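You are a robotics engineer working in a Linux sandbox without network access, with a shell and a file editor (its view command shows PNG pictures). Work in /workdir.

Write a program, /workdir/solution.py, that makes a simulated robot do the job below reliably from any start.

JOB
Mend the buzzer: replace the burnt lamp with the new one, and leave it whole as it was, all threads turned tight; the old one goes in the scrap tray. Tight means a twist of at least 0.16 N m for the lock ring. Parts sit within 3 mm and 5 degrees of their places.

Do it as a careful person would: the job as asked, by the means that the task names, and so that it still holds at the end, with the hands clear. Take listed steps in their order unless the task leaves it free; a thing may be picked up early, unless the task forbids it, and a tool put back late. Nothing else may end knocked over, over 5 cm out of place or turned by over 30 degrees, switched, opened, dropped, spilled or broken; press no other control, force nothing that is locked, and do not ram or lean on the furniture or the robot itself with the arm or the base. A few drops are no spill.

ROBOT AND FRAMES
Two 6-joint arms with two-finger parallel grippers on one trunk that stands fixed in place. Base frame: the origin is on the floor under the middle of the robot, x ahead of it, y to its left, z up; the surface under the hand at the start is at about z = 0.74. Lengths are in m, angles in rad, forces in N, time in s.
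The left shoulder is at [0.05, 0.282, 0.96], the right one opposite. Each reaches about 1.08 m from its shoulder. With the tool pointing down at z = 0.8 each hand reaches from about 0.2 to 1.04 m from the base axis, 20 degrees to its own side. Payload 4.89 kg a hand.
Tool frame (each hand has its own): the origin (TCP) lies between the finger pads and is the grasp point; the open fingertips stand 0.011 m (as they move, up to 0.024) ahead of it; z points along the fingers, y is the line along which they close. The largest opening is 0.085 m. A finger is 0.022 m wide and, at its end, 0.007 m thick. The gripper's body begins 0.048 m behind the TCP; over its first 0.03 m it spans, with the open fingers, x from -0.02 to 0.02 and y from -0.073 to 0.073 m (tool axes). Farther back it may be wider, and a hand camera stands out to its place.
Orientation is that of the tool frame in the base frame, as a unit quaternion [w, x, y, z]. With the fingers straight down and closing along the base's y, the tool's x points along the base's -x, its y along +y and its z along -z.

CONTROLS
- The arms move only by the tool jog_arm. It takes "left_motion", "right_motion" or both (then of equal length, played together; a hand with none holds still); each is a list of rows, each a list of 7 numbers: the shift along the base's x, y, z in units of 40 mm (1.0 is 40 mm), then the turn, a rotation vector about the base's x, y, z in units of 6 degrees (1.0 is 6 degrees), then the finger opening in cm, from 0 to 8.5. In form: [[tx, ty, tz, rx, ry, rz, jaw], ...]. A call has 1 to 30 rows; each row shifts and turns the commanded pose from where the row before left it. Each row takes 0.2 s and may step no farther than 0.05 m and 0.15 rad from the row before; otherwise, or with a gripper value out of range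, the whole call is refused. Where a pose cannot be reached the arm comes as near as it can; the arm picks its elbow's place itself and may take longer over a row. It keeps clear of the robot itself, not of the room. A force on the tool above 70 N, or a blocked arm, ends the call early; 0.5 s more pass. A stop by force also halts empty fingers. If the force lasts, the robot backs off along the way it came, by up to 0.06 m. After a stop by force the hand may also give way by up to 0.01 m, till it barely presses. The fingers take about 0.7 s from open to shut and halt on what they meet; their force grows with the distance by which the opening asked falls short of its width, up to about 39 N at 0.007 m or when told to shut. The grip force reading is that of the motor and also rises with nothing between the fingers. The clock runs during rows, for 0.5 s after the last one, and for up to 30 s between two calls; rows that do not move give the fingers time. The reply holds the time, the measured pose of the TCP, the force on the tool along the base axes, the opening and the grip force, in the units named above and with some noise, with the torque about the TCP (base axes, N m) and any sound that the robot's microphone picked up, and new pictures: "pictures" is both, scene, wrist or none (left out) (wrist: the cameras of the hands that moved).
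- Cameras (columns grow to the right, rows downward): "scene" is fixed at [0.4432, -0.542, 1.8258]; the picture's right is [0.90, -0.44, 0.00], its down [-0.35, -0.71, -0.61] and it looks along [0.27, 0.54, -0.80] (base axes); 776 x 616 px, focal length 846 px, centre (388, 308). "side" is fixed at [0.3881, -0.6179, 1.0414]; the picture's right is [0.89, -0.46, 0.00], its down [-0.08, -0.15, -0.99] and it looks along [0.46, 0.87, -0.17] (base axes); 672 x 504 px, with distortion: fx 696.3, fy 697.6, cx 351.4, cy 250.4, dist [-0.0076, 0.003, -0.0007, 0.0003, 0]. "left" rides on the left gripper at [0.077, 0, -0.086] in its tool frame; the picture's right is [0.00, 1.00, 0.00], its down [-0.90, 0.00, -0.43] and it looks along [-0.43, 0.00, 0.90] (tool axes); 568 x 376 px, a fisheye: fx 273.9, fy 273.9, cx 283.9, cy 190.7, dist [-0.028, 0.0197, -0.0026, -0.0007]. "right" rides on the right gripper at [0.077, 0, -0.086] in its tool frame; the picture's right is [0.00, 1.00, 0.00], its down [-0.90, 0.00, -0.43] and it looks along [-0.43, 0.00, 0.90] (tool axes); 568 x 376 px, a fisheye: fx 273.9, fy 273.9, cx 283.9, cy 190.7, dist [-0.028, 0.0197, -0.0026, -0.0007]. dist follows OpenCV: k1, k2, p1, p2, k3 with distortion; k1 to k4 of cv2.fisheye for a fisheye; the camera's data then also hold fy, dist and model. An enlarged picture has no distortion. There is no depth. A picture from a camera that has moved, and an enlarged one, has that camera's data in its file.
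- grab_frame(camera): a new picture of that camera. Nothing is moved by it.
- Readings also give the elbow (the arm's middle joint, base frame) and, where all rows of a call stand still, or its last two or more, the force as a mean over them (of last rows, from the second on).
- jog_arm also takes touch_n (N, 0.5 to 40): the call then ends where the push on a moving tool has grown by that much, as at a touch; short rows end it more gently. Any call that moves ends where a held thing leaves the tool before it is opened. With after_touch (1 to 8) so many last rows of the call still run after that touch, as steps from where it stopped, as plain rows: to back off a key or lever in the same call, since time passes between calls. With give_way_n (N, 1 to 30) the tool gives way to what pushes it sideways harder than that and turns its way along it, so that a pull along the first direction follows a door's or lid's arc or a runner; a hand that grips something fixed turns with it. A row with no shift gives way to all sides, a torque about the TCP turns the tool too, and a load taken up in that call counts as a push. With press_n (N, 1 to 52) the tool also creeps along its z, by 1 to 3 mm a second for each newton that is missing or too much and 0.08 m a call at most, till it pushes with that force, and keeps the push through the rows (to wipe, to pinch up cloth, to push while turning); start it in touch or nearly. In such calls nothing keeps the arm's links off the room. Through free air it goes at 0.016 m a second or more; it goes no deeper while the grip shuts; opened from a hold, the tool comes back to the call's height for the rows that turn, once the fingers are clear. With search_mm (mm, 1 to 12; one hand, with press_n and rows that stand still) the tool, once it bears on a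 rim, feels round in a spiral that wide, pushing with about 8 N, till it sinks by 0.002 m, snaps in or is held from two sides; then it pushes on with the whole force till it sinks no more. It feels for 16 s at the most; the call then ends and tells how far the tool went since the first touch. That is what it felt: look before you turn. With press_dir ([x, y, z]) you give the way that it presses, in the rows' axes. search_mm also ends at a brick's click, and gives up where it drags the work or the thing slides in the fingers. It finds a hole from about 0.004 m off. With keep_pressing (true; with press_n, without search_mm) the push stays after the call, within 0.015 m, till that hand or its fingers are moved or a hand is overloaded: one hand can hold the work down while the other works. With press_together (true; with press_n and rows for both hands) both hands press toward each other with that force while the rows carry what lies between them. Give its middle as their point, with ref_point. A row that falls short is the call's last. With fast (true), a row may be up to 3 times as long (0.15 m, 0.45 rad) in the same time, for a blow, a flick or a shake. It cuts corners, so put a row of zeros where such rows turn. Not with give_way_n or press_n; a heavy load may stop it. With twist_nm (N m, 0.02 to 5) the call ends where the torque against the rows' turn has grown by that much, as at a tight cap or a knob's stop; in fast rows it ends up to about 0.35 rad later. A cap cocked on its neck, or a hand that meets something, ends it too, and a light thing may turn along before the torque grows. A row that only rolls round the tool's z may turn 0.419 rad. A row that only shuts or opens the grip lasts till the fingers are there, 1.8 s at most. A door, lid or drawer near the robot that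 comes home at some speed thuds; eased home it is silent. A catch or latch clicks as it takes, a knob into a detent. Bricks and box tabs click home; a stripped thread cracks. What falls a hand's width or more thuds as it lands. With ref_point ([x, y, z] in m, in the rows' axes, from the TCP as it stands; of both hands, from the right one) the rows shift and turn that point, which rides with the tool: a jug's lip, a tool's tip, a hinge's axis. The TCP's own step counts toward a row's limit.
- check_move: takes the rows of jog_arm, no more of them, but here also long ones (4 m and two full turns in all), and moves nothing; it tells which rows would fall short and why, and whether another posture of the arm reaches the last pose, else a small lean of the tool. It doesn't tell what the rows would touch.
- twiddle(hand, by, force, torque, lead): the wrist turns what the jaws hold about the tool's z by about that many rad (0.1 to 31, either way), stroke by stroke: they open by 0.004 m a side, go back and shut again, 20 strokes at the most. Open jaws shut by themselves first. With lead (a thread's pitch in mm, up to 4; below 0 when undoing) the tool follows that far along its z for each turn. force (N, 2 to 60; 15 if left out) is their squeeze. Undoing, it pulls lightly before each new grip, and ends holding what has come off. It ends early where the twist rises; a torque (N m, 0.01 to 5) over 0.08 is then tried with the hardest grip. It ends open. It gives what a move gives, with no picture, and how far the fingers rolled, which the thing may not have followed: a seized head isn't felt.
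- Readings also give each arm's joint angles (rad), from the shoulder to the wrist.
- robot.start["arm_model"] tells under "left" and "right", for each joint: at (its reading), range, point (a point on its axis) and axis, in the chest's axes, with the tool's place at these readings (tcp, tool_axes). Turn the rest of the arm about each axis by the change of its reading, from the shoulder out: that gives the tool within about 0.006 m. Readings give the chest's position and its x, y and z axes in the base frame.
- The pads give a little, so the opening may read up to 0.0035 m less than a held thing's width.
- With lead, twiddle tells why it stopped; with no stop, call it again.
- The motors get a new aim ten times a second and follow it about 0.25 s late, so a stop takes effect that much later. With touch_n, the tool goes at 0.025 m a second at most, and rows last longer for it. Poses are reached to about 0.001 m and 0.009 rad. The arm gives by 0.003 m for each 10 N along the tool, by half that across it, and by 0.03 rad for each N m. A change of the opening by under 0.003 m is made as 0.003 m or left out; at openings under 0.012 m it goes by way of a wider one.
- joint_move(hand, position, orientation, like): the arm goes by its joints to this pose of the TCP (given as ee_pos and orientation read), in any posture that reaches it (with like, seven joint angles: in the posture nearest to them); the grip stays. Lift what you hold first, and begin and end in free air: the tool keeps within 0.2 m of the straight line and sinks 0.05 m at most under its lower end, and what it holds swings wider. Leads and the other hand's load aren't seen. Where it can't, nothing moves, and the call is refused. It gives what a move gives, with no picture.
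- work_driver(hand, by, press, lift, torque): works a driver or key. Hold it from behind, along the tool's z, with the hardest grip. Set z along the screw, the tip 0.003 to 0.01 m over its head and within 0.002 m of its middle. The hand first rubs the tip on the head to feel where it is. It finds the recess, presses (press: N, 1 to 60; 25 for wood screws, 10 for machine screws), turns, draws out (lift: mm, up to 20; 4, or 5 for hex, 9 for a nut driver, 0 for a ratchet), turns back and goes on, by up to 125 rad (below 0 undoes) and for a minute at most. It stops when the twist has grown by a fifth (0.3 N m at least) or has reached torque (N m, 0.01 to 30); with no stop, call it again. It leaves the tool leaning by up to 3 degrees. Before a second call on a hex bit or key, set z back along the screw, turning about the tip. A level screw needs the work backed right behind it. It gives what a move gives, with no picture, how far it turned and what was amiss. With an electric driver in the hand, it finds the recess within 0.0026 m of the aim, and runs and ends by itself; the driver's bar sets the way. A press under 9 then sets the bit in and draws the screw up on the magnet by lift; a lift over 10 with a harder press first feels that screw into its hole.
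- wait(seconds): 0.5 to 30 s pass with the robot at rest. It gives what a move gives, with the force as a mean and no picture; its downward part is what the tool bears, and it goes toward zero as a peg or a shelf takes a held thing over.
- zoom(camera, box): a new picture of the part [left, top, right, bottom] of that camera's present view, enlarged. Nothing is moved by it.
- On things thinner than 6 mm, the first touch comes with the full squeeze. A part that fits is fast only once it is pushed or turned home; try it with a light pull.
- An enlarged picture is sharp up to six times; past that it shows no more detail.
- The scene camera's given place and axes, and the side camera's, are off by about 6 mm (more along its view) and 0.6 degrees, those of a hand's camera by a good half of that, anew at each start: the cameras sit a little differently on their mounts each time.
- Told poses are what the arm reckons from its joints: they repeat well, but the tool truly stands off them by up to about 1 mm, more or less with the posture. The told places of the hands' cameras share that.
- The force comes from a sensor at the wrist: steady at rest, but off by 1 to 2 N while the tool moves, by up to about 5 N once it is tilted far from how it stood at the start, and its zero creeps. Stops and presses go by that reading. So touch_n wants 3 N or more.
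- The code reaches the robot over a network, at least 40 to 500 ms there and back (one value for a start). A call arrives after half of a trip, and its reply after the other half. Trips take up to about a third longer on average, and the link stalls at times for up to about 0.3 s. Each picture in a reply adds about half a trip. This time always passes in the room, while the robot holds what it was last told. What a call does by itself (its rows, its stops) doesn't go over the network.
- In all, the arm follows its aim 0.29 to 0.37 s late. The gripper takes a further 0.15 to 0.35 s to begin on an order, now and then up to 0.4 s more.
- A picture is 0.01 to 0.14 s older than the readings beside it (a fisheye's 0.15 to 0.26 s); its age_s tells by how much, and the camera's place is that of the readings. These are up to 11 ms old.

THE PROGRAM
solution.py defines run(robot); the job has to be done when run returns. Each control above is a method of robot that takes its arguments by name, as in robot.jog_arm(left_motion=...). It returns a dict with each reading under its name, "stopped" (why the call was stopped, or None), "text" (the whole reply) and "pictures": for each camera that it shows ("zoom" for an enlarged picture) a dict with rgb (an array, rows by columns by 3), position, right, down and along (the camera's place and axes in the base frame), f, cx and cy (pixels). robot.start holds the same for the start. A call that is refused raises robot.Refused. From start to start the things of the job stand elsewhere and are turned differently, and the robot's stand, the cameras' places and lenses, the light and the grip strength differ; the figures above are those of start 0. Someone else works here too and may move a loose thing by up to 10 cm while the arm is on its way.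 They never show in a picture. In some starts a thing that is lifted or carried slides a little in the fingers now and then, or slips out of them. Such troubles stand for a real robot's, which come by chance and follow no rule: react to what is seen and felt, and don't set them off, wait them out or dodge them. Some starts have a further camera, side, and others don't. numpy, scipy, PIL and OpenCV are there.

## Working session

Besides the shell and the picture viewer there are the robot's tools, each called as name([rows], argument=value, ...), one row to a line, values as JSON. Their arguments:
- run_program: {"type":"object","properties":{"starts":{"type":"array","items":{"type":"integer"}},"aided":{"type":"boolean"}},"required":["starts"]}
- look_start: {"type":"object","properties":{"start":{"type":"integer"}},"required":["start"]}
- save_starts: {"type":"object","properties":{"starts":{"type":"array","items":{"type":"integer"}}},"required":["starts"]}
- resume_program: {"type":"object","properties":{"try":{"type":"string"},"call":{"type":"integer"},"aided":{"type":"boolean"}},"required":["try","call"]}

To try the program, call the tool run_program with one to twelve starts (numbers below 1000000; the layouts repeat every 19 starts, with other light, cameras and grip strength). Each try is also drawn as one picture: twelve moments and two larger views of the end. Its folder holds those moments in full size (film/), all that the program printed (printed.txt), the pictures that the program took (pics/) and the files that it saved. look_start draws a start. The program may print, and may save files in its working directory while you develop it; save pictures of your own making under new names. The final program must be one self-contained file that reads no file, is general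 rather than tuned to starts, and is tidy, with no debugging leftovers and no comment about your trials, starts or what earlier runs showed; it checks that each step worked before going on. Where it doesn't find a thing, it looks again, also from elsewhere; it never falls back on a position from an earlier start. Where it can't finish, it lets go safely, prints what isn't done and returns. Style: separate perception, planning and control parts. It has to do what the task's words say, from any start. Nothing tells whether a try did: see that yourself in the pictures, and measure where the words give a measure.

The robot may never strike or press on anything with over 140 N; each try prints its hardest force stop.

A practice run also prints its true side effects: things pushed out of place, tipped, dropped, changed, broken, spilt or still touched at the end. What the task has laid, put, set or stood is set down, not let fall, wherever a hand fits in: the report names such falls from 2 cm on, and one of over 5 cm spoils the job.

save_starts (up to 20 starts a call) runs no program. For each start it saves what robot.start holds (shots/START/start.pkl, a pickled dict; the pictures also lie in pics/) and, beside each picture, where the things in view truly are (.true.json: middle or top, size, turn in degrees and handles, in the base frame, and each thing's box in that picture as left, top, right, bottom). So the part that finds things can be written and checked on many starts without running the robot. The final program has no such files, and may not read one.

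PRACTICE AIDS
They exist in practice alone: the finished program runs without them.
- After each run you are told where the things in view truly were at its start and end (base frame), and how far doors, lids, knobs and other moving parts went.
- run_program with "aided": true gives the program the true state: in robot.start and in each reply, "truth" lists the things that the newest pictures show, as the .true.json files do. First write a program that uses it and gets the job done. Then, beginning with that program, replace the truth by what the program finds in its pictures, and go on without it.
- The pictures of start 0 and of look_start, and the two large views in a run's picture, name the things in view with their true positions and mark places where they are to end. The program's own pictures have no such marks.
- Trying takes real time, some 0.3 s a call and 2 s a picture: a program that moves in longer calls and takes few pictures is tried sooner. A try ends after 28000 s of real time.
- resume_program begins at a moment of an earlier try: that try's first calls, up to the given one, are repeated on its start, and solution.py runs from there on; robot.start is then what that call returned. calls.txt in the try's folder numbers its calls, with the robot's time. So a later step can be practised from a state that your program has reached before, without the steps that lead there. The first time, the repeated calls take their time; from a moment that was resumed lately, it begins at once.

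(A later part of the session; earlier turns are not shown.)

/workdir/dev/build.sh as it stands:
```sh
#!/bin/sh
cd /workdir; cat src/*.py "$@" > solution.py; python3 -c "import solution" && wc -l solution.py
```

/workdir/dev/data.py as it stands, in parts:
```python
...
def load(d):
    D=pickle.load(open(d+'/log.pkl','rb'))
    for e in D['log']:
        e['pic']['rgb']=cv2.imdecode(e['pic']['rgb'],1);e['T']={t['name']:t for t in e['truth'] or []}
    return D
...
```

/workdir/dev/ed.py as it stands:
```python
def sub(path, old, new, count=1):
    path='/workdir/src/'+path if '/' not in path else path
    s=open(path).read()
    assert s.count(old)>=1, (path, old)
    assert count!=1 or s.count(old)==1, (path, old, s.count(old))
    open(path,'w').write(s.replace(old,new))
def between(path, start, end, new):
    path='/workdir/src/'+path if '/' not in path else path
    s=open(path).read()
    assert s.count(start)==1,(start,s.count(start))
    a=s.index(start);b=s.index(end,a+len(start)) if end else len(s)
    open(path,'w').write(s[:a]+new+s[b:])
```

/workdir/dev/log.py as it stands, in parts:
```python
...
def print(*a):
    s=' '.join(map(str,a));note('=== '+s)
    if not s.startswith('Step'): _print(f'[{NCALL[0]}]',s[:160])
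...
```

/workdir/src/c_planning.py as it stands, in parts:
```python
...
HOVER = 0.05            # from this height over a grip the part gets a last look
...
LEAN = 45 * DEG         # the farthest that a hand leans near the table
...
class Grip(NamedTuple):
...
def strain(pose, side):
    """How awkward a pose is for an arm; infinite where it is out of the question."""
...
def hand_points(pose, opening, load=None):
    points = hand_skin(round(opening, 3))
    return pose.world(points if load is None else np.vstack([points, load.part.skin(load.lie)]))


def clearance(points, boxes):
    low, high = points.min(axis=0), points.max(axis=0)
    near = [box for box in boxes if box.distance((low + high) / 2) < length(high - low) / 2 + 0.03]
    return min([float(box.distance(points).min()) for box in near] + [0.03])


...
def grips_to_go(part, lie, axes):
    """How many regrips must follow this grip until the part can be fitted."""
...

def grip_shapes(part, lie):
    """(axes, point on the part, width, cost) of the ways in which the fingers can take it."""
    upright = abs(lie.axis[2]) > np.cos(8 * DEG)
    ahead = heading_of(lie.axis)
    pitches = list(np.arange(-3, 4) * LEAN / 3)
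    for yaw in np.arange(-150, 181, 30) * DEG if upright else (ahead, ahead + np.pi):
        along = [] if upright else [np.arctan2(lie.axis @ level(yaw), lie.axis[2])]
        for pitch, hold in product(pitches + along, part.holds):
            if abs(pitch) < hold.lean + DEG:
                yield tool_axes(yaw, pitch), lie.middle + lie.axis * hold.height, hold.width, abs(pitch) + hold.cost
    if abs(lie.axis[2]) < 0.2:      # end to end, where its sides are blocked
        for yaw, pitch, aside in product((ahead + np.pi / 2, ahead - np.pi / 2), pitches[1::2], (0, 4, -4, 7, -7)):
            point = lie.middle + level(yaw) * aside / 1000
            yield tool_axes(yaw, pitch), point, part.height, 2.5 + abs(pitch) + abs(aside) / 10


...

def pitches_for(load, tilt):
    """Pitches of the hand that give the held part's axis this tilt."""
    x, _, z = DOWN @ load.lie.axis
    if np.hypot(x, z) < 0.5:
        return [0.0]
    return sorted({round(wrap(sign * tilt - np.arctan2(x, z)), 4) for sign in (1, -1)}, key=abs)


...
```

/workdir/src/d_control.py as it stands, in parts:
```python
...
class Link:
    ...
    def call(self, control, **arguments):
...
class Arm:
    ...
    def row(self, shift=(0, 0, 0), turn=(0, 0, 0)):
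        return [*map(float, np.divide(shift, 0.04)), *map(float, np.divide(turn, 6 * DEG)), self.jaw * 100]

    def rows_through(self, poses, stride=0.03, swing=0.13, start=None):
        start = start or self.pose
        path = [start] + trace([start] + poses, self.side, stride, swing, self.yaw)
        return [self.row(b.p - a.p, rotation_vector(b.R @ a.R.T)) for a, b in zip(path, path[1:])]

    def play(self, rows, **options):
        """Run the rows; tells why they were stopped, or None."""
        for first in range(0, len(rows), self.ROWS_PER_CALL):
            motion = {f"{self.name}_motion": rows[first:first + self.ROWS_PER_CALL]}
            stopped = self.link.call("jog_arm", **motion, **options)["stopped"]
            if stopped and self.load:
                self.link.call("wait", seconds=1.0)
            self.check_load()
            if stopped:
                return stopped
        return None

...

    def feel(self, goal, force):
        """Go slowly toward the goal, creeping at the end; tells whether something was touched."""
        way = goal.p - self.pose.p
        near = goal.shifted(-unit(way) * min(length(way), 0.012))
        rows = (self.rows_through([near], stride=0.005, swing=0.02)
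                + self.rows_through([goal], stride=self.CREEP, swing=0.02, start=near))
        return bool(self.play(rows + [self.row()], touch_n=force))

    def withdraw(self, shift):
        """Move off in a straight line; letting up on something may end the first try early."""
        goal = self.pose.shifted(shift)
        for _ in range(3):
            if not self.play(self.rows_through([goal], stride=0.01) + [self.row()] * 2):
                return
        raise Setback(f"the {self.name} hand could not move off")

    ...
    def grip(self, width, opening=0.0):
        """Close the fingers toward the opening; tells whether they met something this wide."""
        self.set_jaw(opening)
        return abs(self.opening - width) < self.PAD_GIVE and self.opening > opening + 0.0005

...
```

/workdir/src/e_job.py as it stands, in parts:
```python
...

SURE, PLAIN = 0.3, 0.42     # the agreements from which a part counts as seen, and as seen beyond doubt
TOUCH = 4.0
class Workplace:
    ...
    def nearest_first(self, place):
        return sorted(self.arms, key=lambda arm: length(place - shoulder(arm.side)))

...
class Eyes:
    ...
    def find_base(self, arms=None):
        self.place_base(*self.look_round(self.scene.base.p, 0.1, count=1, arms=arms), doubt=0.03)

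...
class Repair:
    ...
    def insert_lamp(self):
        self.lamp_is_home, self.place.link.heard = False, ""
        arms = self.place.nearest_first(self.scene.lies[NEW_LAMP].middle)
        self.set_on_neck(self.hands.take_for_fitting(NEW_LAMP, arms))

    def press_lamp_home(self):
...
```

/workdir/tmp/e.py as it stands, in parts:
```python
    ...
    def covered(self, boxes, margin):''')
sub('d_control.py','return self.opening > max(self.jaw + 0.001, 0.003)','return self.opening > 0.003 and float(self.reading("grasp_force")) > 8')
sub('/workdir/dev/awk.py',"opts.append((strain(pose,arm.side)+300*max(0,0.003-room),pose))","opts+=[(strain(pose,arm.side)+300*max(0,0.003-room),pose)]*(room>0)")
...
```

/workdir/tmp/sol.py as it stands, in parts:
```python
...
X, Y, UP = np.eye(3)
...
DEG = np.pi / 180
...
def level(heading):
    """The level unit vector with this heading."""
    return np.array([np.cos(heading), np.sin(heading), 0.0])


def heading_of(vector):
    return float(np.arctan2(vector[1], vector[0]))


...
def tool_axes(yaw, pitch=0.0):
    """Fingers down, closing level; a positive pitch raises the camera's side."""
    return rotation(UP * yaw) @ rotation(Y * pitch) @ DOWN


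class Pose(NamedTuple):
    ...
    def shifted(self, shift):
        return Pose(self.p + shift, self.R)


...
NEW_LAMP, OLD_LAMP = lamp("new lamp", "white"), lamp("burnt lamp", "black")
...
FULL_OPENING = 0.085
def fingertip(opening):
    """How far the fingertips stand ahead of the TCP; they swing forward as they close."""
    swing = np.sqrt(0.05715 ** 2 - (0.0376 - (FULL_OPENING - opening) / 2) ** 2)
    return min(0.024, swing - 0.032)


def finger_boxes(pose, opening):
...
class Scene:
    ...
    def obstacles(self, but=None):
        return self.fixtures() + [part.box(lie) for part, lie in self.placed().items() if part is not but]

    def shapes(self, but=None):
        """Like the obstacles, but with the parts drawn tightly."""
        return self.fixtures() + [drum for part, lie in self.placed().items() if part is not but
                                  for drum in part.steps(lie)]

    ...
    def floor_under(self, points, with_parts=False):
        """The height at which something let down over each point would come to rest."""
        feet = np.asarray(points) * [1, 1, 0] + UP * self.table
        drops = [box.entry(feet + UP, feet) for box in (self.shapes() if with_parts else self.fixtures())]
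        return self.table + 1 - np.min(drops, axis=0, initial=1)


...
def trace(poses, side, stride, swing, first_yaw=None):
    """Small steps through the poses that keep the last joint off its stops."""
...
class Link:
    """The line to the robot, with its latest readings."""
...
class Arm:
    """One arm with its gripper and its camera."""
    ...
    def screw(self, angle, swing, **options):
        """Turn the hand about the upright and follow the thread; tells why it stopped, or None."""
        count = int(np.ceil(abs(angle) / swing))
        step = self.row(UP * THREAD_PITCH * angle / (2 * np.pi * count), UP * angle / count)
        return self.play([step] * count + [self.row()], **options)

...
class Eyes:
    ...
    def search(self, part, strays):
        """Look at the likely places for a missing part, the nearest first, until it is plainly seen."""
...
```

```bash
cd /workdir && cp -r src bak/src_029 && python3 - <<'E'
import sys;sys.path.insert(0,'dev')
from ed import *
between('c_planning.py','def grip_shapes(part, lie):','def pitches_for(load, tilt):','''def square_shapes(part, lie):
    """(axes, point on the part, width, cost) of the grips that close squarely across its axis."""
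    upright = abs(lie.axis[2]) > np.cos(8 * DEG)
    ahead = heading_of(lie.axis)
    for yaw in np.arange(-150, 181, 30) * DEG if upright else (ahead, ahead + np.pi):
        along = [] if upright else [np.arctan2(lie.axis @ level(yaw), lie.axis[2])]
        for pitch, hold in product([*np.linspace(-LEAN, LEAN, 7), *along], part.holds):
            if abs(pitch) < hold.lean + DEG:
                yield tool_axes(yaw, pitch), lie.middle + lie.axis * hold.height, hold.width, abs(pitch) + hold.cost


def makeshift_shapes(part, lie):
    """The same for grips that close in any level direction."""
    skin = part.skin(lie) - lie.middle
    for skew in np.arange(0, 360, 10) * DEG:
        yaw = heading_of(lie.axis) + skew
        closing = level(yaw + np.pi / 2)
        low, high = np.min(skin @ closing), np.max(skin @ closing)
        for pitch, aside in product(np.array([0, 30, -30]) * DEG, (0, 0.004, -0.004, 0.008, -0.008)):
            point = lie.middle + closing * (low + high) / 2 + level(yaw) * aside
            yield tool_axes(yaw, pitch), point, high - low, 9 + abs(np.sin(2 * skew)) + abs(pitch) + 100 * abs(aside)


def clear_grips(shapes, part, lie, side, scene):
    """Those of the grips that keep the hand clear of other things."""
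    boxes = scene.obstacles(but=part)
    floor = min(scene.floor_under(lie.middle), part.skin(lie)[:, 2].min() + 0.002)
    for axes, point, width, cost in shapes(part, lie):
        pose = Pose(point - axes[:, 2] * (fingertip(width) - part.depth), axes)
        lift = floor + 0.0012 - hand_points(pose, width)[:, 2].min()
        pose = pose.shifted(UP * max(lift, 0))
        cost += strain(pose, side)
        if lift > 0.008 or np.isinf(cost) or clearance(part.skin(lie), finger_boxes(pose, width)) < -0.0015:
            continue
        stage = grips_to_go(part, lie, axes)
        if stage == 0 and part is NEW_LAMP and (point - lie.middle) @ lie.axis < part.holds[0].height - 1e-4:
            stage = 1
        for gap in (part.gap, 0.003):
            opening = min(width + 2 * gap, FULL_OPENING)
            points = np.vstack([hand_points(pose.shifted(UP * up), opening) for up in (0, 0.015, 0.03, HOVER)])
            room = clearance(points[points[:, 2] > floor + 0.004], boxes)
            if room > 0.0005:
                tight = 300 * max(0, 0.006 - room) + 60 * (part.gap - gap)
                yield Grip(pose, opening, width, lift > -0.001, stage, cost + tight)


def grips(part, lie, side, scene, for_fitting):
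    """The grips that an arm could use on a part, best first; makeshift ones where its sides are blocked."""
    found = (list(clear_grips(square_shapes, part, lie, side, scene))
             or list(clear_grips(makeshift_shapes, part, lie, side, scene)))
    found = [grip._replace(cost=grip.cost + 3 * grip.stage * for_fitting) for grip in found]
    return sorted(found, key=lambda grip: grip.cost)


''')
between('d_control.py','    def feel(self, goal, force):','    def withdraw(self, shift):','''    def feel(self, goal, force):
        """Creep toward the goal; tells whether something was touched."""
        rows = self.rows_through([goal], stride=self.CREEP, swing=0.02)
        return bool(self.play(rows + [self.row()], touch_n=force))

''')
sub('d_control.py','''        for first in range(0, len(rows), self.ROWS_PER_CALL):
            motion = {f"{self.name}_motion": rows[first:first + self.ROWS_PER_CALL]}
            stopped = self.link.call("jog_arm", **motion, **options)["stopped"]
''','''        for batch in np.array_split(rows, np.ceil(len(rows) / self.ROWS_PER_CALL)):
            stopped = self.link.call("jog_arm", **{f"{self.name}_motion": batch.tolist()}, **options)["stopped"]
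''')
sub('e_job.py','SURE, PLAIN = 0.3, 0.42 ','SURE, PLAIN = 0.3, 0.38 ')
sub('e_job.py','''        arms = self.place.nearest_first(self.scene.lies[NEW_LAMP].middle)
        self.set_on_neck''','''        arms = self.place.nearest_first(self.scene.lies[NEW_LAMP].middle)
        self.eyes.find_base(arms)
        self.set_on_neck''')
E
python3 -c "
import numpy as np;print(np.__version__,[len(b) for b in np.array_split([[0]*7]*61,np.ceil(61/30))])"
sed -i 's/np.array_split(rows, np.ceil(len(rows) \/ self.ROWS_PER_CALL))/np.array_split(rows, int(np.ceil(len(rows) \/ self.ROWS_PER_CALL)))/' src/d_control.py
time OMP_NUM_THREADS=1 python3 dev/t_walls.py 700
```

```text
2.3.5 [21, 20, 20]
Still running in the background as job /tmp/bash_jobs.1000/74882cb89f91 (pid 3612).
```

```bash
cat /tmp/bash_jobs.1000/74882cb89f91/stdout /tmp/bash_jobs.1000/74882cb89f91/stderr
```

```text
2.3.5 [21, 20, 20]
('lock ring', 0, 'base') [41, 0, 0]
('lock ring', 0, 'holder') [18, 0, 0]
('lock ring', 0, 'leaflet') [13, 0, 0]
('lock ring', 0, 'tray') [28, 0, 0]
('lock ring', 90, 'base') [43, 0, 0]
('lock ring', 90, 'holder') [13, 0, 0]
('lock ring', 90, 'leaflet') [12, 0, 0]
('lock ring', 90, 'tray') [32, 0, 0]
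('new lamp', 90, 'base') [88, 0, 0]
('new lamp', 90, 'holder') [29, 0, 0]
('new lamp', 90, 'leaflet') [24, 0, 0]
('new lamp', 90, 'tray') [59, 0, 0]
('red dome', 0, 'base') [43, 1, 1]
('red dome', 0, 'holder') [15, 0, 0]
('red dome', 0, 'leaflet') [9, 0, 0]
('red dome', 0, 'tray') [33, 0, 0]
('red dome', 96, 'base') [83, 0, 0]
('red dome', 96, 'holder') [27, 0, 0]
('red dome', 96, 'leaflet') [24, 0, 0]
('red dome', 96, 'tray') [66, 0, 0]
[357]

real	11m57.177s
user	23m37.055s
sys	0m0.634s
```

```bash
cd /workdir && dev/build.sh dev/log.py
```

```text
2209 solution.py
```

run_program(starts=[2000,2001,2002,2003,2004,2005,2006,2007,2008,2009,2010,2011])

```text
start 2000: the program ran to its end; ended at 812 s after 362 calls; force stops 0; side effects: none; picture: runs/030_start2000/film.png
truly, at the start (base frame, m): red dome middle [0.735, -0.05, 0.811], turned -90.0 degrees; new lamp middle [0.6, -0.086, 0.747], turned 76.0 degrees; lock ring middle [0.735, -0.05, 0.79], turned -90.0 degrees; buzz scrap top [0.635, 0.165, 0.744], turned -68.0 degrees; scrap tray middle [0.635, 0.165, 0.754], turned -68.0 degrees; lamp holder middle [0.715, -0.25, 0.748], turned -90.0 degrees; buzzer base middle [0.735, -0.05, 0.768], turned -90.0 degrees
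truly, at the end (base frame, m): red dome middle [0.734, -0.05, 0.811], turned -90.0 degrees; new lamp middle [0.735, -0.05, 0.804], turned -100.0 degrees; lock ring middle [0.735, -0.05, 0.789], turned -133.0 degrees; burnt lamp middle [0.623, 0.158, 0.752], turned 120.0 degrees; buzz scrap top [0.635, 0.165, 0.744], turned -68.0 degrees; lamp holder middle [0.715, -0.25, 0.748], turned -90.0 degrees; scrap tray middle [0.635, 0.165, 0.754], turned -68.0 degrees; buzzer base middle [0.735, -0.05, 0.768], turned -90.0 degrees
[362] The buzzer is mended.
calls 362 pics 51 cpu 23 t 811.9

start 2001: the program ran to its end; ended at 829 s after 361 calls; force stops 0; side effects: none; picture: runs/030_start2001/film.png
truly, at the start (base frame, m): red dome middle [0.785, -0.05, 0.811], turned -90.0 degrees; new lamp middle [0.885, -0.184, 0.747], turned -127.0 degrees; lock ring middle [0.785, -0.05, 0.79], turned -90.0 degrees; buzz scrap top [0.87, 0.172, 0.744], turned -120.0 degrees; lamp holder middle [0.765, -0.25, 0.748], turned -90.0 degrees; buzzer base middle [0.785, -0.05, 0.768], turned -90.0 degrees; scrap tray middle [0.87, 0.172, 0.754], turned -120.0 degrees
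truly, at the end (base frame, m): red dome middle [0.784, -0.049, 0.811], turned -90.0 degrees; new lamp middle [0.785, -0.05, 0.804], turned -99.0 degrees; lock ring middle [0.785, -0.05, 0.789], turned -140.0 degrees; burnt lamp middle [0.867, 0.17, 0.752], turned 150.0 degrees; buzz scrap top [0.87, 0.172, 0.744], turned -120.0 degrees; lamp holder middle [0.765, -0.25, 0.748], turned -90.0 degrees
[361] The buzzer is mended.
calls 361 pics 51 cpu 22 t 828.6

start 2002: the program ran to its end; ended at 749 s after 346 calls; force stops 0; side effects: none; picture: runs/030_start2002/film.png
truly, at the start (base frame, m): red dome middle [0.785, 0.05, 0.811], turned -90.0 degrees; new lamp middle [0.688, -0.057, 0.747], turned -11.0 degrees; lock ring middle [0.785, 0.05, 0.79], turned -90.0 degrees; buzz scrap top [0.783, 0.301, 0.744], turned -118.0 degrees; lamp holder middle [0.765, -0.15, 0.748], turned -90.0 degrees; scrap tray middle [0.783, 0.301, 0.754], turned -118.0 degrees; buzzer base middle [0.785, 0.05, 0.768], turned -90.0 degrees
truly, at the end (base frame, m): red dome middle [0.784, 0.05, 0.811], turned -87.0 degrees; new lamp middle [0.785, 0.05, 0.804], turned -91.0 degrees; lock ring middle [0.785, 0.05, 0.789], turned -132.0 degrees; burnt lamp middle [0.782, 0.3, 0.752], turned -119.0 degrees; buzz scrap top [0.783, 0.301, 0.744], turned -118.0 degrees; scrap tray middle [0.783, 0.301, 0.754], turned -118.0 degrees; lamp holder middle [0.765, -0.15, 0.748], turned -90.0 degrees
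[346] The buzzer is mended.
calls 346 pics 49 cpu 17 t 748.9

start 2003: the program ran to its end; ended at 791 s after 348 calls; force stops 0; side effects: none; picture: runs/030_start2003/film.png
truly, at the start (base frame, m): red dome middle [0.785, 0.05, 0.811], turned -90.0 degrees; new lamp middle [0.579, -0.147, 0.747], turned 92.0 degrees; lock ring middle [0.785, 0.05, 0.79], turned -90.0 degrees; buzz scrap top [0.82, 0.274, 0.744], turned -62.0 degrees; lamp holder middle [0.765, -0.15, 0.748], turned -90.0 degrees; buzzer base middle [0.785, 0.05, 0.768], turned -90.0 degrees; scrap tray middle [0.82, 0.274, 0.754], turned -62.0 degrees
truly, at the end (base frame, m): red dome middle [0.785, 0.05, 0.811], turned -89.0 degrees; new lamp middle [0.785, 0.05, 0.804], turned -90.0 degrees; lock ring middle [0.785, 0.05, 0.789], turned 80.0 degrees; burnt lamp middle [0.817, 0.273, 0.752], turned -60.0 degrees; buzz scrap top [0.82, 0.274, 0.744], turned -62.0 degrees; scrap tray middle [0.82, 0.274, 0.754], turned -62.0 degrees; lamp holder middle [0.765, -0.15, 0.748], turned -90.0 degrees
[348] The buzzer is mended.
calls 348 pics 49 cpu 17 t 790.5

start 2004: the program ran to its end; ended at 813 s after 365 calls; force stops 0; side effects: none; picture: runs/030_start2004/film.png
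truly, at the start (base frame, m): red dome middle [0.785, -0.05, 0.811], turned -90.0 degrees; new lamp middle [0.617, -0.141, 0.747], turned -126.0 degrees; lock ring middle [0.785, -0.05, 0.79], turned -90.0 degrees; buzz scrap top [0.707, 0.191, 0.744], turned -60.0 degrees; scrap tray middle [0.707, 0.191, 0.754], turned -60.0 degrees; lamp holder middle [0.664, -0.161, 0.748], turned -87.0 degrees; buzzer base middle [0.785, -0.05, 0.768], turned -90.0 degrees
truly, at the end (base frame, m): red dome middle [0.783, -0.052, 0.811], turned -91.0 degrees; new lamp middle [0.783, -0.052, 0.804], turned -79.0 degrees; lock ring middle [0.783, -0.052, 0.789], turned 92.0 degrees; burnt lamp middle [0.691, 0.183, 0.752], turned -60.0 degrees; buzz scrap top [0.707, 0.191, 0.744], turned -60.0 degrees; lamp holder middle [0.664, -0.161, 0.748], turned -87.0 degrees; scrap tray middle [0.707, 0.191, 0.754], turned -60.0 degrees
[365] The buzzer is mended.
calls 365 pics 51 cpu 21 t 812.8

start 2005: the program ran to its end; ended at 951 s after 374 calls; force stops 0; side effects: none; picture: runs/030_start2005/film.png
truly, at the start (base frame, m): red dome middle [0.735, 0.05, 0.811], turned -90.0 degrees; new lamp middle [0.643, -0.11, 0.747], turned -101.0 degrees; lock ring middle [0.735, 0.05, 0.79], turned -90.0 degrees; buzz scrap top [0.649, 0.229, 0.744], turned -118.0 degrees; lamp holder middle [0.602, -0.048, 0.748], turned -81.0 degrees; scrap tray middle [0.649, 0.229, 0.754], turned -118.0 degrees; buzzer base middle [0.735, 0.05, 0.768], turned -90.0 degrees
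truly, at the end (base frame, m): red dome middle [0.735, 0.05, 0.811], turned -88.0 degrees; new lamp middle [0.735, 0.05, 0.804], turned -100.0 degrees; lock ring middle [0.735, 0.05, 0.79], turned -92.0 degrees; burnt lamp middle [0.638, 0.228, 0.752], turned 62.0 degrees; buzz scrap top [0.649, 0.229, 0.744], turned -118.0 degrees; scrap tray middle [0.649, 0.229, 0.754], turned -118.0 degrees; lamp holder middle [0.602, -0.048, 0.748], turned -81.0 degrees; buzzer base middle [0.735, 0.05, 0.768], turned -90.0 degrees
[374] The buzzer is mended.
calls 374 pics 51 cpu 21 t 951.0

start 2006: the program ran to its end; ended at 784 s after 344 calls; force stops 0; side effects: none; picture: runs/030_start2006/film.png
truly, at the start (base frame, m): red dome middle [0.785, 0.05, 0.811], turned -90.0 degrees; new lamp middle [0.809, -0.262, 0.747], turned -91.0 degrees; lock ring middle [0.785, 0.05, 0.79], turned -90.0 degrees; buzz scrap top [0.786, 0.264, 0.744], turned -100.0 degrees; scrap tray middle [0.786, 0.264, 0.754], turned -100.0 degrees; lamp holder middle [0.765, -0.15, 0.748], turned -90.0 degrees; buzzer base middle [0.785, 0.05, 0.768], turned -90.0 degrees; leaflet middle [0.978, 0.07, 0.873], turned -89.0 degrees
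truly, at the end (base frame, m): red dome middle [0.785, 0.05, 0.811], turned -89.0 degrees; new lamp middle [0.785, 0.05, 0.804], turned -90.0 degrees; lock ring middle [0.785, 0.05, 0.789], turned 95.0 degrees; burnt lamp middle [0.785, 0.262, 0.752], turned 90.0 degrees; buzz scrap top [0.786, 0.264, 0.744], turned -100.0 degrees; scrap tray middle [0.786, 0.264, 0.754], turned -100.0 degrees; lamp holder middle [0.765, -0.15, 0.748], turned -90.0 degrees
[344] The buzzer is mended.
calls 344 pics 49 cpu 17 t 784.1

start 2007: the program ran to its end; ended at 840 s after 363 calls; force stops 0; side effects: none; picture: runs/030_start2007/film.png
truly, at the start (base frame, m): red dome middle [0.785, -0.1, 0.811], turned -90.0 degrees; new lamp middle [0.648, -0.179, 0.747], turned -149.0 degrees; lock ring middle [0.785, -0.1, 0.79], turned -90.0 degrees; buzz scrap top [0.841, 0.066, 0.744], turned -93.0 degrees; lamp holder middle [0.765, -0.3, 0.748], turned -90.0 degrees; buzzer base middle [0.785, -0.1, 0.768], turned -90.0 degrees; scrap tray middle [0.841, 0.066, 0.754], turned -93.0 degrees
truly, at the end (base frame, m): red dome middle [0.785, -0.1, 0.811], turned -89.0 degrees; new lamp middle [0.785, -0.1, 0.804], turned -81.0 degrees; lock ring middle [0.785, -0.1, 0.789], turned 91.0 degrees; burnt lamp middle [0.841, 0.064, 0.752], turned 149.0 degrees; buzz scrap top [0.841, 0.066, 0.744], turned -93.0 degrees; lamp holder middle [0.765, -0.3, 0.748], turned -90.0 degrees; buzzer base middle [0.785, -0.1, 0.768], turned -90.0 degrees
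[363] The buzzer is mended.
calls 363 pics 51 cpu 22 t 840.0

start 2008: the program ran to its end; ended at 850 s after 355 calls; force stops 0; side effects: none; picture: runs/030_start2008/film.png
truly, at the start (base frame, m): red dome middle [0.735, 0.0, 0.811], turned -90.0 degrees; new lamp middle [0.864, -0.057, 0.747], turned 100.0 degrees; lock ring middle [0.735, 0.0, 0.79], turned -90.0 degrees; buzz scrap top [0.757, 0.172, 0.744], turned -102.0 degrees; lamp holder middle [0.715, -0.2, 0.748], turned -90.0 degrees; scrap tray middle [0.757, 0.172, 0.754], turned -102.0 degrees; buzzer base middle [0.735, 0.0, 0.768], turned -90.0 degrees
truly, at the end (base frame, m): red dome middle [0.735, 0.0, 0.811], turned -90.0 degrees; new lamp middle [0.735, 0.0, 0.804], turned -91.0 degrees; lock ring middle [0.735, 0.0, 0.789], turned -134.0 degrees; burnt lamp middle [0.735, 0.173, 0.752], turned 90.0 degrees; buzz scrap top [0.758, 0.172, 0.744], turned -102.0 degrees; lamp holder middle [0.715, -0.2, 0.748], turned -90.0 degrees; scrap tray middle [0.758, 0.172, 0.754], turned -102.0 degrees
[355] The buzzer is mended.
calls 355 pics 51 cpu 25 t 850.3

start 2009: the program ran to its end; ended at 802 s after 348 calls; force stops 0; side effects: none; picture: runs/030_start2009/film.png
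truly, at the start (base frame, m): red dome middle [0.735, 0.0, 0.811], turned -90.0 degrees; new lamp middle [0.853, -0.212, 0.747], turned -89.0 degrees; lock ring middle [0.735, 0.0, 0.79], turned -90.0 degrees; buzz scrap top [0.811, 0.243, 0.744], turned -103.0 degrees; scrap tray middle [0.811, 0.243, 0.754], turned -103.0 degrees; lamp holder middle [0.715, -0.2, 0.748], turned -90.0 degrees; buzzer base middle [0.735, 0.0, 0.768], turned -90.0 degrees; leaflet middle [1.023, 0.101, 0.873], turned -83.0 degrees
truly, at the end (base frame, m): red dome middle [0.735, 0.0, 0.811], turned -93.0 degrees; new lamp middle [0.734, -0.001, 0.804], turned -90.0 degrees; lock ring middle [0.734, -0.001, 0.789], turned 95.0 degrees; burnt lamp middle [0.794, 0.244, 0.752], turned 89.0 degrees; buzz scrap top [0.811, 0.243, 0.744], turned -103.0 degrees; lamp holder middle [0.715, -0.2, 0.748], turned -90.0 degrees; scrap tray middle [0.811, 0.243, 0.754], turned -103.0 degrees
[348] The buzzer is mended.
calls 348 pics 49 cpu 17 t 802.3

start 2010: the program ran to its end; ended at 877 s after 393 calls; force stops 0; side effects: none; picture: runs/030_start2010/film.png
truly, at the start (base frame, m): red dome middle [0.735, 0.0, 0.811], turned -90.0 degrees; new lamp middle [0.6, -0.201, 0.747], turned 92.0 degrees; lock ring middle [0.735, 0.0, 0.79], turned -90.0 degrees; buzz scrap top [0.729, 0.229, 0.744], turned -113.0 degrees; scrap tray middle [0.729, 0.229, 0.754], turned -113.0 degrees; lamp holder middle [0.715, -0.2, 0.748], turned -90.0 degrees; buzzer base middle [0.735, 0.0, 0.768], turned -90.0 degrees; leaflet middle [1.015, 0.066, 0.873], turned -101.0 degrees
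truly, at the end (base frame, m): red dome middle [0.735, 0.0, 0.811], turned -90.0 degrees; new lamp middle [0.735, 0.0, 0.804], turned -52.0 degrees; lock ring middle [0.735, 0.0, 0.789], turned 93.0 degrees; burnt lamp middle [0.711, 0.228, 0.752], turned 60.0 degrees; buzz scrap top [0.729, 0.229, 0.744], turned -113.0 degrees; scrap tray middle [0.729, 0.229, 0.754], turned -113.0 degrees; lamp holder middle [0.715, -0.2, 0.748], turned -90.0 degrees
[202] Setback: the new lamp is not where it was
[393] The buzzer is mended.
calls 393 pics 59 cpu 22 t 877.0

start 2011: the program ran to its end; ended at 802 s after 381 calls; force stops 0; side effects: none; picture: runs/030_start2011/film.png
truly, at the start (base frame, m): red dome middle [0.785, 0.05, 0.811], turned -90.0 degrees; new lamp middle [0.827, -0.25, 0.747], turned 90.0 degrees; lock ring middle [0.785, 0.05, 0.79], turned -90.0 degrees; buzz scrap top [0.807, 0.249, 0.744], turned -105.0 degrees; lamp holder middle [0.765, -0.15, 0.748], turned -90.0 degrees; scrap tray middle [0.807, 0.249, 0.754], turned -105.0 degrees; buzzer base middle [0.785, 0.05, 0.768], turned -90.0 degrees
truly, at the end (base frame, m): red dome middle [0.786, 0.05, 0.811], turned -87.0 degrees; new lamp middle [0.785, 0.049, 0.804], turned -90.0 degrees; lock ring middle [0.785, 0.049, 0.789], turned 94.0 degrees; burnt lamp middle [0.809, 0.246, 0.752], turned -120.0 degrees; buzz scrap top [0.807, 0.249, 0.744], turned -105.0 degrees; scrap tray middle [0.807, 0.249, 0.754], turned -105.0 degrees; lamp holder middle [0.765, -0.15, 0.748], turned -90.0 degrees
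[381] The buzzer is mended.
calls 381 pics 49 cpu 17 t 802.0
```

```bash
cd /workdir; grep "screw_ring_down" runs/030_start2005/trace.txt | grep -v "set_jaw\|/move" | cut -c1-230 | sed 's/screw_ring_down\///'
```

```text
287 reach_for_ring/stand_over_neck/check_base/close_up/close_up pic#45
292 t=717.3 reach_for_ring/brace/feel L p=[0.6926, 0.1464, 0.8369] yaw=-90 lean=45 F=[0.4, 2.0, -0.3] Tz=0.04 w=0.0 g=22.1
293 t=722.1 reach_for_ring/brace/feel L p=[0.6932, 0.1232, 0.8094] yaw=-91 lean=45 F=[0.4, 2.0, -0.2] Tz=0.06 w=0.0 g=22.6
294 t=724.3 reach_for_ring/brace/feel L p=[0.6925, 0.123, 0.8021] yaw=-91 lean=45 F=[0.1, 1.7, 0.2] Tz=0.09 w=0.0 g=22.5 STOP[stopped in row 6 (left hand): the force on the tool changed by as much as was asked; the
295 t=727.0 reach_for_ring/brace/press_down L p=[0.6926, 0.1232, 0.802] yaw=-90 lean=46 F=[-4.7, 4.3, 18.8] Tz=0.08 w=0.0 g=22.7
296 t=731.4 reach_for_ring/feel R p=[0.7344, 0.0489, 0.8346] yaw=0 lean=0 F=[0.5, 0.3, 0.5] Tz=-0.01 w=0.0748 g=0.0
297 t=735.7 reach_for_ring/feel R p=[0.7351, 0.0488, 0.8043] yaw=0 lean=0 F=[0.2, 0.4, 0.8] Tz=0.0 w=0.0748 g=0.1
301 t=751.8 screw R p=[0.7351, 0.05, 0.8048] yaw=0 lean=0 F=[-2.4, 0.9, 0.2] Tz=0.01 w=0.058 g=18.1
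305 t=766.8 screw R p=[0.7344, 0.05, 0.805] yaw=0 lean=0 F=[-1.4, 1.8, 0.4] Tz=0.01 w=0.0596 g=18.7
309 t=782.9 screw R p=[0.7348, 0.0498, 0.8047] yaw=0 lean=0 F=[-1.9, 0.4, 0.7] Tz=0.01 w=0.0576 g=18.4
313 t=797.8 screw R p=[0.7343, 0.0498, 0.805] yaw=-0 lean=0 F=[-3.6, 0.3, 0.5] Tz=0.04 w=0.0596 g=19.1
318 t=816.0 screw R p=[0.7342, 0.0499, 0.8062] yaw=0 lean=0 F=[-3.0, -0.6, 1.1] Tz=0.01 w=0.0576 g=16.1
322 t=832.0 screw R p=[0.7348, 0.0502, 0.806] yaw=-0 lean=0 F=[-2.5, 0.7, 0.2] Tz=0.03 w=0.0596 g=16.4
326 t=847.6 screw R p=[0.7352, 0.0501, 0.8055] yaw=0 lean=1 F=[-3.0, 1.4, 0.7] Tz=0.0 w=0.0576 g=18.7
332 t=868.3 screw R p=[0.7351, 0.0498, 0.8058] yaw=4 lean=0 F=[1.2, 1.2, 0.5] Tz=-0.3 w=0.0596 g=16.2 STOP[stopped in row 17 (right hand): the torque grew by the amount asked; the commanded pose is]
336 t=878.4 takes_torque/screw R p=[0.7352, 0.0495, 0.8057] yaw=89 lean=0 F=[1.8, 0.5, 0.8] Tz=0.29 w=0.0592 g=27.0
337 t=880.1 takes_torque/screw R p=[0.7352, 0.0495, 0.8057] yaw=88 lean=0 F=[1.7, 0.2, 0.4] Tz=0.27 w=0.0592 g=28.0
338 t=881.8 takes_torque/screw R p=[0.7351, 0.0495, 0.8057] yaw=87 lean=0 F=[2.7, 0.5, 0.8] Tz=0.28 w=0.0592 g=27.4
339 t=883.5 takes_torque/screw R p=[0.7351, 0.0496, 0.8057] yaw=85 lean=0 F=[2.3, 0.6, 0.7] Tz=0.27 w=0.0592 g=27.7
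340 t=885.2 takes_torque/screw R p=[0.7351, 0.0496, 0.8057] yaw=84 lean=0 F=[1.7, 0.6, 0.8] Tz=0.27 w=0.0592 g=27.8
341 t=886.9 takes_torque/screw R p=[0.7352, 0.0496, 0.8057] yaw=83 lean=0 F=[1.5, 0.1, 0.7] Tz=0.28 w=0.0592 g=27.1
342 t=888.6 takes_torque/screw R p=[0.7352, 0.0498, 0.8058] yaw=82 lean=0 F=[2.5, 1.0, 0.8] Tz=0.32 w=0.0592 g=27.6
343 t=890.3 takes_torque/screw R p=[0.7352, 0.0498, 0.8058] yaw=81 lean=0 F=[2.6, 0.3, 0.5] Tz=0.29 w=0.0592 g=27.0
344 t=891.9 takes_torque/screw R p=[0.7352, 0.0499, 0.8058] yaw=80 lean=0 F=[2.7, 0.9, 2.4] Tz=0.26 w=0.0588 g=26.4
345 t=893.6 takes_torque/screw R p=[0.7351, 0.0498, 0.8058] yaw=79 lean=0 F=[3.0, 0.8, 1.2] Tz=0.22 w=0.0588 g=25.9
346 t=895.4 takes_torque/screw R p=[0.7352, 0.0497, 0.8058] yaw=77 lean=0 F=[2.6, 0.5, 0.7] Tz=0.12 w=0.0584 g=25.5
347 t=897.0 takes_torque/screw R p=[0.7351, 0.0496, 0.8058] yaw=76 lean=0 F=[2.8, 0.6, 0.6] Tz=0.11 w=0.058 g=24.9
348 t=898.7 takes_torque/screw R p=[0.7351, 0.0496, 0.8058] yaw=75 lean=0 F=[2.9, 0.8, 2.4] Tz=0.11 w=0.058 g=23.9
349 t=900.4 takes_torque/screw R p=[0.7351, 0.0496, 0.8059] yaw=74 lean=0 F=[2.4, 0.2, 0.7] Tz=0.3 w=0.0576 g=23.6
350 t=902.1 takes_torque/screw R p=[0.7352, 0.0498, 0.8058] yaw=73 lean=0 F=[3.0, 1.1, 1.6] Tz=0.59 w=0.0576 g=23.4
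352 t=907.1 back_out/withdraw L p=[0.6922, 0.1657, 0.8502] yaw=-90 lean=45 F=[-0.3, 1.2, -1.4] Tz=0.09 w=0.0 g=22.2
355 t=915.5 ring_height/feel R p=[0.735, 0.0489, 0.8191] yaw=-0 lean=0 F=[0.2, 0.4, 1.9] Tz=0.0 w=0.0492 g=0.2 STOP[stopped in row 9 (right hand): the force on the tool changed by as much as was asked; the ]
356 t=918.1 ring_height/withdraw R p=[0.735, 0.0491, 0.8687] yaw=-0 lean=0 F=[0.1, 0.7, 0.4] Tz=-0.04 w=0.0492 g=0.0
```

View /workdir/runs/030_start2005/film.png

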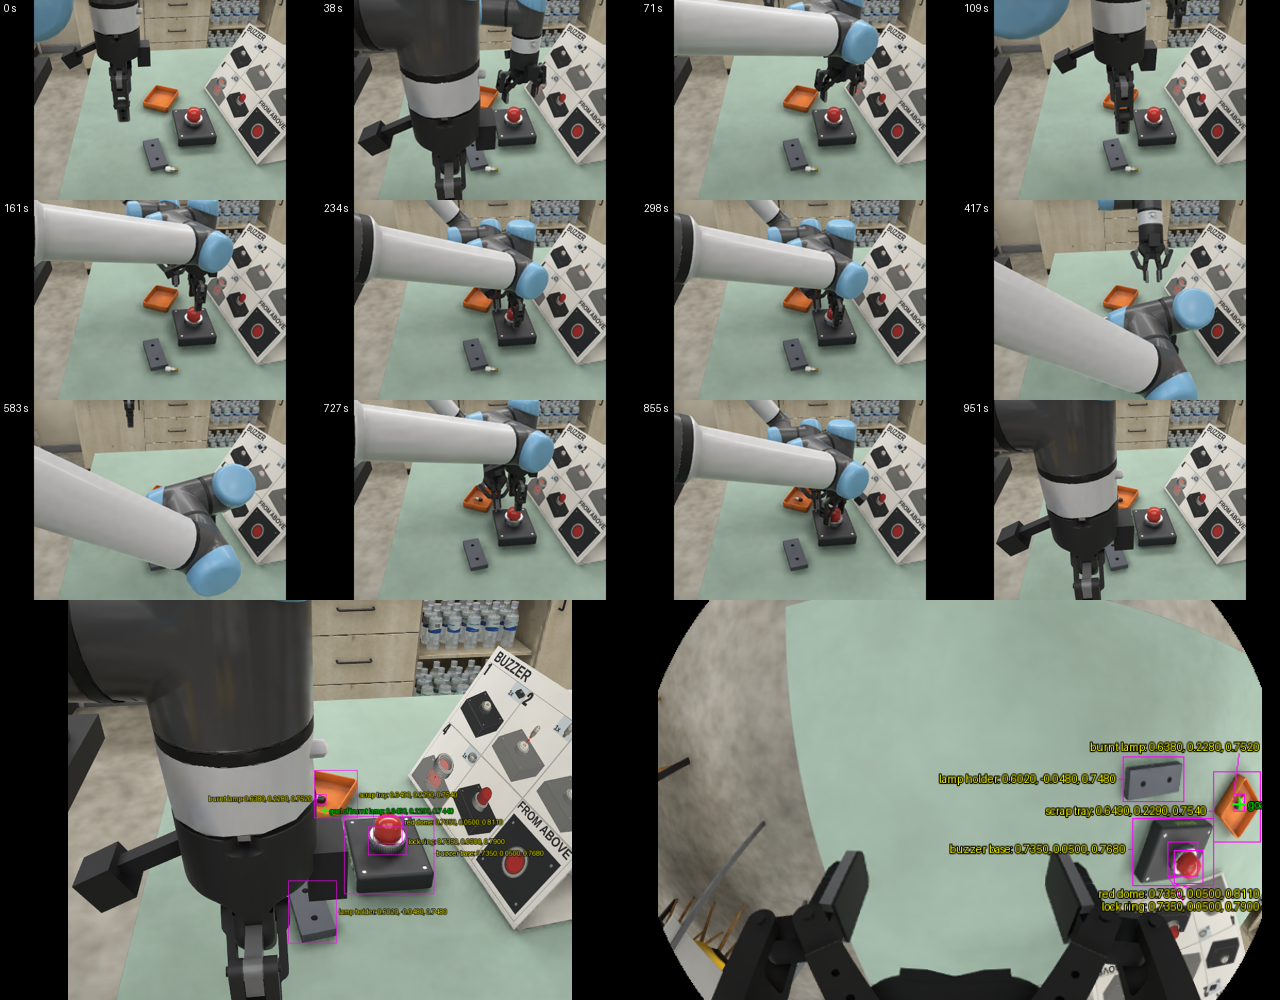

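```bash
cd /workdir && cat > dev/twists.py <<'E'
import re,sys,glob
for d in sorted(glob.glob('/workdir/runs/'+sys.argv[1])):
    L=open(d+'/trace.txt').read().split('\n');out=[]
    for l in L:
        if 'screw_ring_down' not in l or 'Tz=' not in l:continue
        tz=float(re.search(r'Tz=(\S+)',l)[1]);g=float(re.search(r' g=(\S+)',l)[1]);yaw=re.search(r'yaw=(\S+)',l)[1]
        ring=re.search(r'lock ring\[.*?\]y(\S+?)t',l);ring=f'<{float(ring[1]):.0f}>' if ring else ''
        if 'takes_torque/screw' in l: out.append(f'{tz:.2f}{ring}')
        elif 'takes_torque/set_jaw' in l: out.append(f'| idle {tz:.2f}')
        elif 'takes_torque/grip_ring/grip' in l: out.append(f'g{g:.0f}:')
        elif 'screw_ring_down/screw ' in l: out.append(('S'+yaw if 'STOP' in l else '.')+ring)
    print(d.split('start')[-1],' '.join(out))
E
python3 dev/twists.py '030_*'; python3 dev/twists.py '027_*'
```

```text
2000 . . . . . . . . S93 | idle 0.02 g30: 0.58 0.77
2001 . . . . . . . . S90 | idle 0.00 g34: 0.09 0.20 0.26 0.30 0.41
2002 . . . . . . . . S95 | idle -0.03 g26: 0.47 0.50
2003 . . . . . . . . S81 | idle 0.01 g32: 0.06 0.05 0.05 0.05 -0.04 0.17 0.17 0.34 0.22 0.42 0.32 0.31
2004 . . . . . . . . S96 | idle -0.01 g38: 0.04 0.04 0.04 0.04 0.11 0.11 0.19 0.21 0.29 0.27 0.31 0.57
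2005 . . . . . . . S4 | idle -0.02 g28: 0.29 0.27 0.28 0.27 0.27 0.28 0.32 0.29 0.26 0.22 0.12 0.11 0.11 0.30 0.59
2006 . . . . . . . . S97 | idle 0.01 g34: -0.04 0.01 -0.01 0.00 -0.04 0.11 0.27 0.38 0.45
2007 . . . . . . . . S95 | idle 0.01 g42: 0.05 0.02 0.04 0.00 0.07 0.09 0.08 0.19 0.27 0.24 0.38 0.39
2008 . . . . . . . . S93 | idle -0.01 g36: 0.66 0.75
2009 . . . . . . . . S96 | idle 0.02 g38: 0.06 0.03 0.05 0.08 0.11 -0.03 0.29 0.35 0.49
2010 . . . . . . . . S97 | idle -0.02 g30: 0.00 0.02 0.00 -0.04 0.03 0.17 0.24 0.20 0.23 0.46 0.58
2011 . . . . . . . S16 | idle 0.01 g30: 0.18 0.19 0.21 0.23 0.22 0.25 0.25 0.29 0.04 0.05 0.05 0.03 0.02 -0.03 0.02 0.03 0.05 0.06 0.05 0.04 0.04 0.05 0.04 0.02 0.05 -0.02 -0.02 0.03 -0.02 0.04 S111 | idle 0.01 g30: 0.19 0.17 0.14 -0.06 -0.08 -0.03 0.00 0.47 0.39 0.62
15 .<135> .<0> .<-135> . .<-45> .<-180> .<45> . S97<-128> | idle 0.04 g36: 0.39 0.41 0.46
16 .<135> .<0> .<-135> . .<-45> .<-180> .<45> . S95<-130> | idle -0.01 g28: 0.23 0.28 0.34 0.35
17 .<135> .<0> .<-135> . .<-45> .<-180> .<45> . S94<-133> | idle 0.00 g33: 0.87 0.84
2 .<136> .<1> .<-135> . .<-45> .<180> .<45> . S96<-129> | idle 0.02 g41: 0.31 0.35 0.30 0.52
20 .<0> .<-135> .<90> . .<-180> .<45> .<-90> . S96 | idle 0.00 g29: -0.06 0.00 -0.03 0.03<98> 0.05 0.16 0.29 0.23 0.36 0.63
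22 .<0> .<-135> .<90> . .<-180> .<45> .<-90> S17 | idle 0.03 g32: 0.18 0.20 0.17 0.22 0.22 0.26 0.24 0.27 0.28 0.06 0.06 0.06 0.05 0.08 0.03 0.04 0.03 0.04 0.04 0.05 0.06 0.08 0.28 0.35 0.31 0.30 0.24 0.19 0.08 0.05 S135 | idle 0.01 g33: 0.33 0.29 0.22 0.08 0.07 0.05 0.07 0.54 0.69
24 .<135> .<0> .<-135> . .<-45> .<180> .<45> . S94<-132> | idle -0.01 g44: 0.65 0.80
26 .<134> .<-1> .<-136> . .<-46> .<180> .<45> S4 | idle -0.01 g40: 0.01 0.22 0.18 0.15 0.01 0.01 0.01 0.27 0.30 0.27 0.30 0.30 0.30 0.38
27 .<135> .<0> .<-135> . .<-45> .<180> .<45> . S96<-129> | idle 0.01 g30: 0.41 0.47 0.50
29 .<1> .<-134> .<90> . .<-180> .<46> .<-90> . S95 | idle 0.02 g33: 0.04 0.05 0.06 0.04 0.03 0.03 0.07<98> 0.20 0.20 0.31 0.36 0.37
30 .<135> .<0> .<-135> . .<-45> .<180> .<45> S4 | idle 0.02 g29: 0.31 0.32 0.31 0.35 0.37
6 .<0> .<-135> .<90> . .<180> .<45> .<-90> . S97 | idle 0.01 g31: 0.05 0.05 -0.02 0.00 -0.11 -0.01 0.21<97> 0.02<96> 0.23 0.28 0.34 0.29 0.35 0.52
```

```bash
cd /workdir
sed -n 345,353p runs/030_start2005/calls.txt | cut -c1-200; python3 - <<'E'
import pickle,glob
for d in sorted(glob.glob('runs/027_*')):
    try: D=pickle.load(open(d+'/log.pkl','rb'))
    except Exception as e: print(d,e);continue
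    T={}
    for e in D['log']:
        for t in e['truth'] or []:T[t['name']]=t
    print(d,T['lock ring'] if d.endswith('t2') else (T['lock ring']['yaw'],T['lock ring']['centre']),T['red dome']['yaw'],T['red dome']['centre'],T['buzzer base']['yaw'])
E
cat > dev/e_tight.py <<'E'

def run(robot):
    link=Link.__new__(Link);link.robot=robot;link.readings=robot.start;link.heard=''
    robot.start.setdefault('pictures',{}).update(robot.grab_frame(camera='right')['pictures'])
    arm=Arm(link,'right');arm.jaw=0.0
    out=[]
    for k in range(58):
        arm.screw(-1.2*DEG,0.6*DEG)
        T={t['name']:t for t in link.readings.get('truth') or []}
        g=lambda n:int(T[n]['yaw']) if n in T else None
        out.append(f"{arm.yaw/DEG:.0f}:{arm.twist:.2f}/{arm.opening*1000:.1f}/r{g('lock ring')}d{g('red dome')}b{g('buzzer base')}{link.heard}");link.heard=''
    print(' '.join(out))
E
dev/build.sh dev/e_tight.py
```

```text
345 893.6 s jog_arm
346 895.4 s jog_arm
347 897.0 s jog_arm
348 898.7 s jog_arm
349 900.4 s jog_arm
350 902.1 s jog_arm
351 904.0 s jog_arm
352 907.1 s jog_arm
353 910.7 s jog_arm
runs/027_start15 (-130.0, [0.735, 0.001, 0.789]) -96.0 [0.735, 0.001, 0.811] -90.0
runs/027_start16 (-134.0, [0.785, 0.05, 0.789]) -92.0 [0.785, 0.05, 0.811] -90.0
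runs/027_start17 (-134.0, [0.785, -0.05, 0.789]) -86.0 [0.784, -0.051, 0.811] -90.0
runs/027_start2 {'name': 'lock ring', 'centre': [0.735, 0.0, 0.789], 'size': [0.06, 0.06, 0.017], 'yaw': -133.0, 'tilt': 0, 'foot_top_z': [0.781, 0.798]} -101.0 [0.735, 0.0, 0.811] -90.0
runs/027_start20 (94.0, [0.735, -0.049, 0.789]) -92.0 [0.735, -0.05, 0.811] -90.0
runs/027_start22 (126.0, [0.735, 0.0, 0.79]) -90.0 [0.735, 0.0, 0.811] -90.0
runs/027_start24 (-134.0, [0.735, -0.05, 0.789]) -85.0 [0.734, -0.05, 0.811] -90.0
runs/027_start26 (-92.0, [0.785, 0.05, 0.79]) -90.0 [0.785, 0.049, 0.811] -90.0
runs/027_start27 (-131.0, [0.785, 0.05, 0.789]) -90.0 [0.785, 0.05, 0.811] -90.0
runs/027_start29 (92.0, [0.735, 0.05, 0.789]) -87.0 [0.736, 0.049, 0.811] -90.0
runs/027_start30 (-90.0, [0.785, 0.05, 0.79]) -90.0 [0.785, 0.05, 0.811] -90.0
runs/027_start6 (90.0, [0.784, -0.051, 0.789]) -92.0 [0.783, -0.052, 0.811] -91.0
2137 solution.py
```

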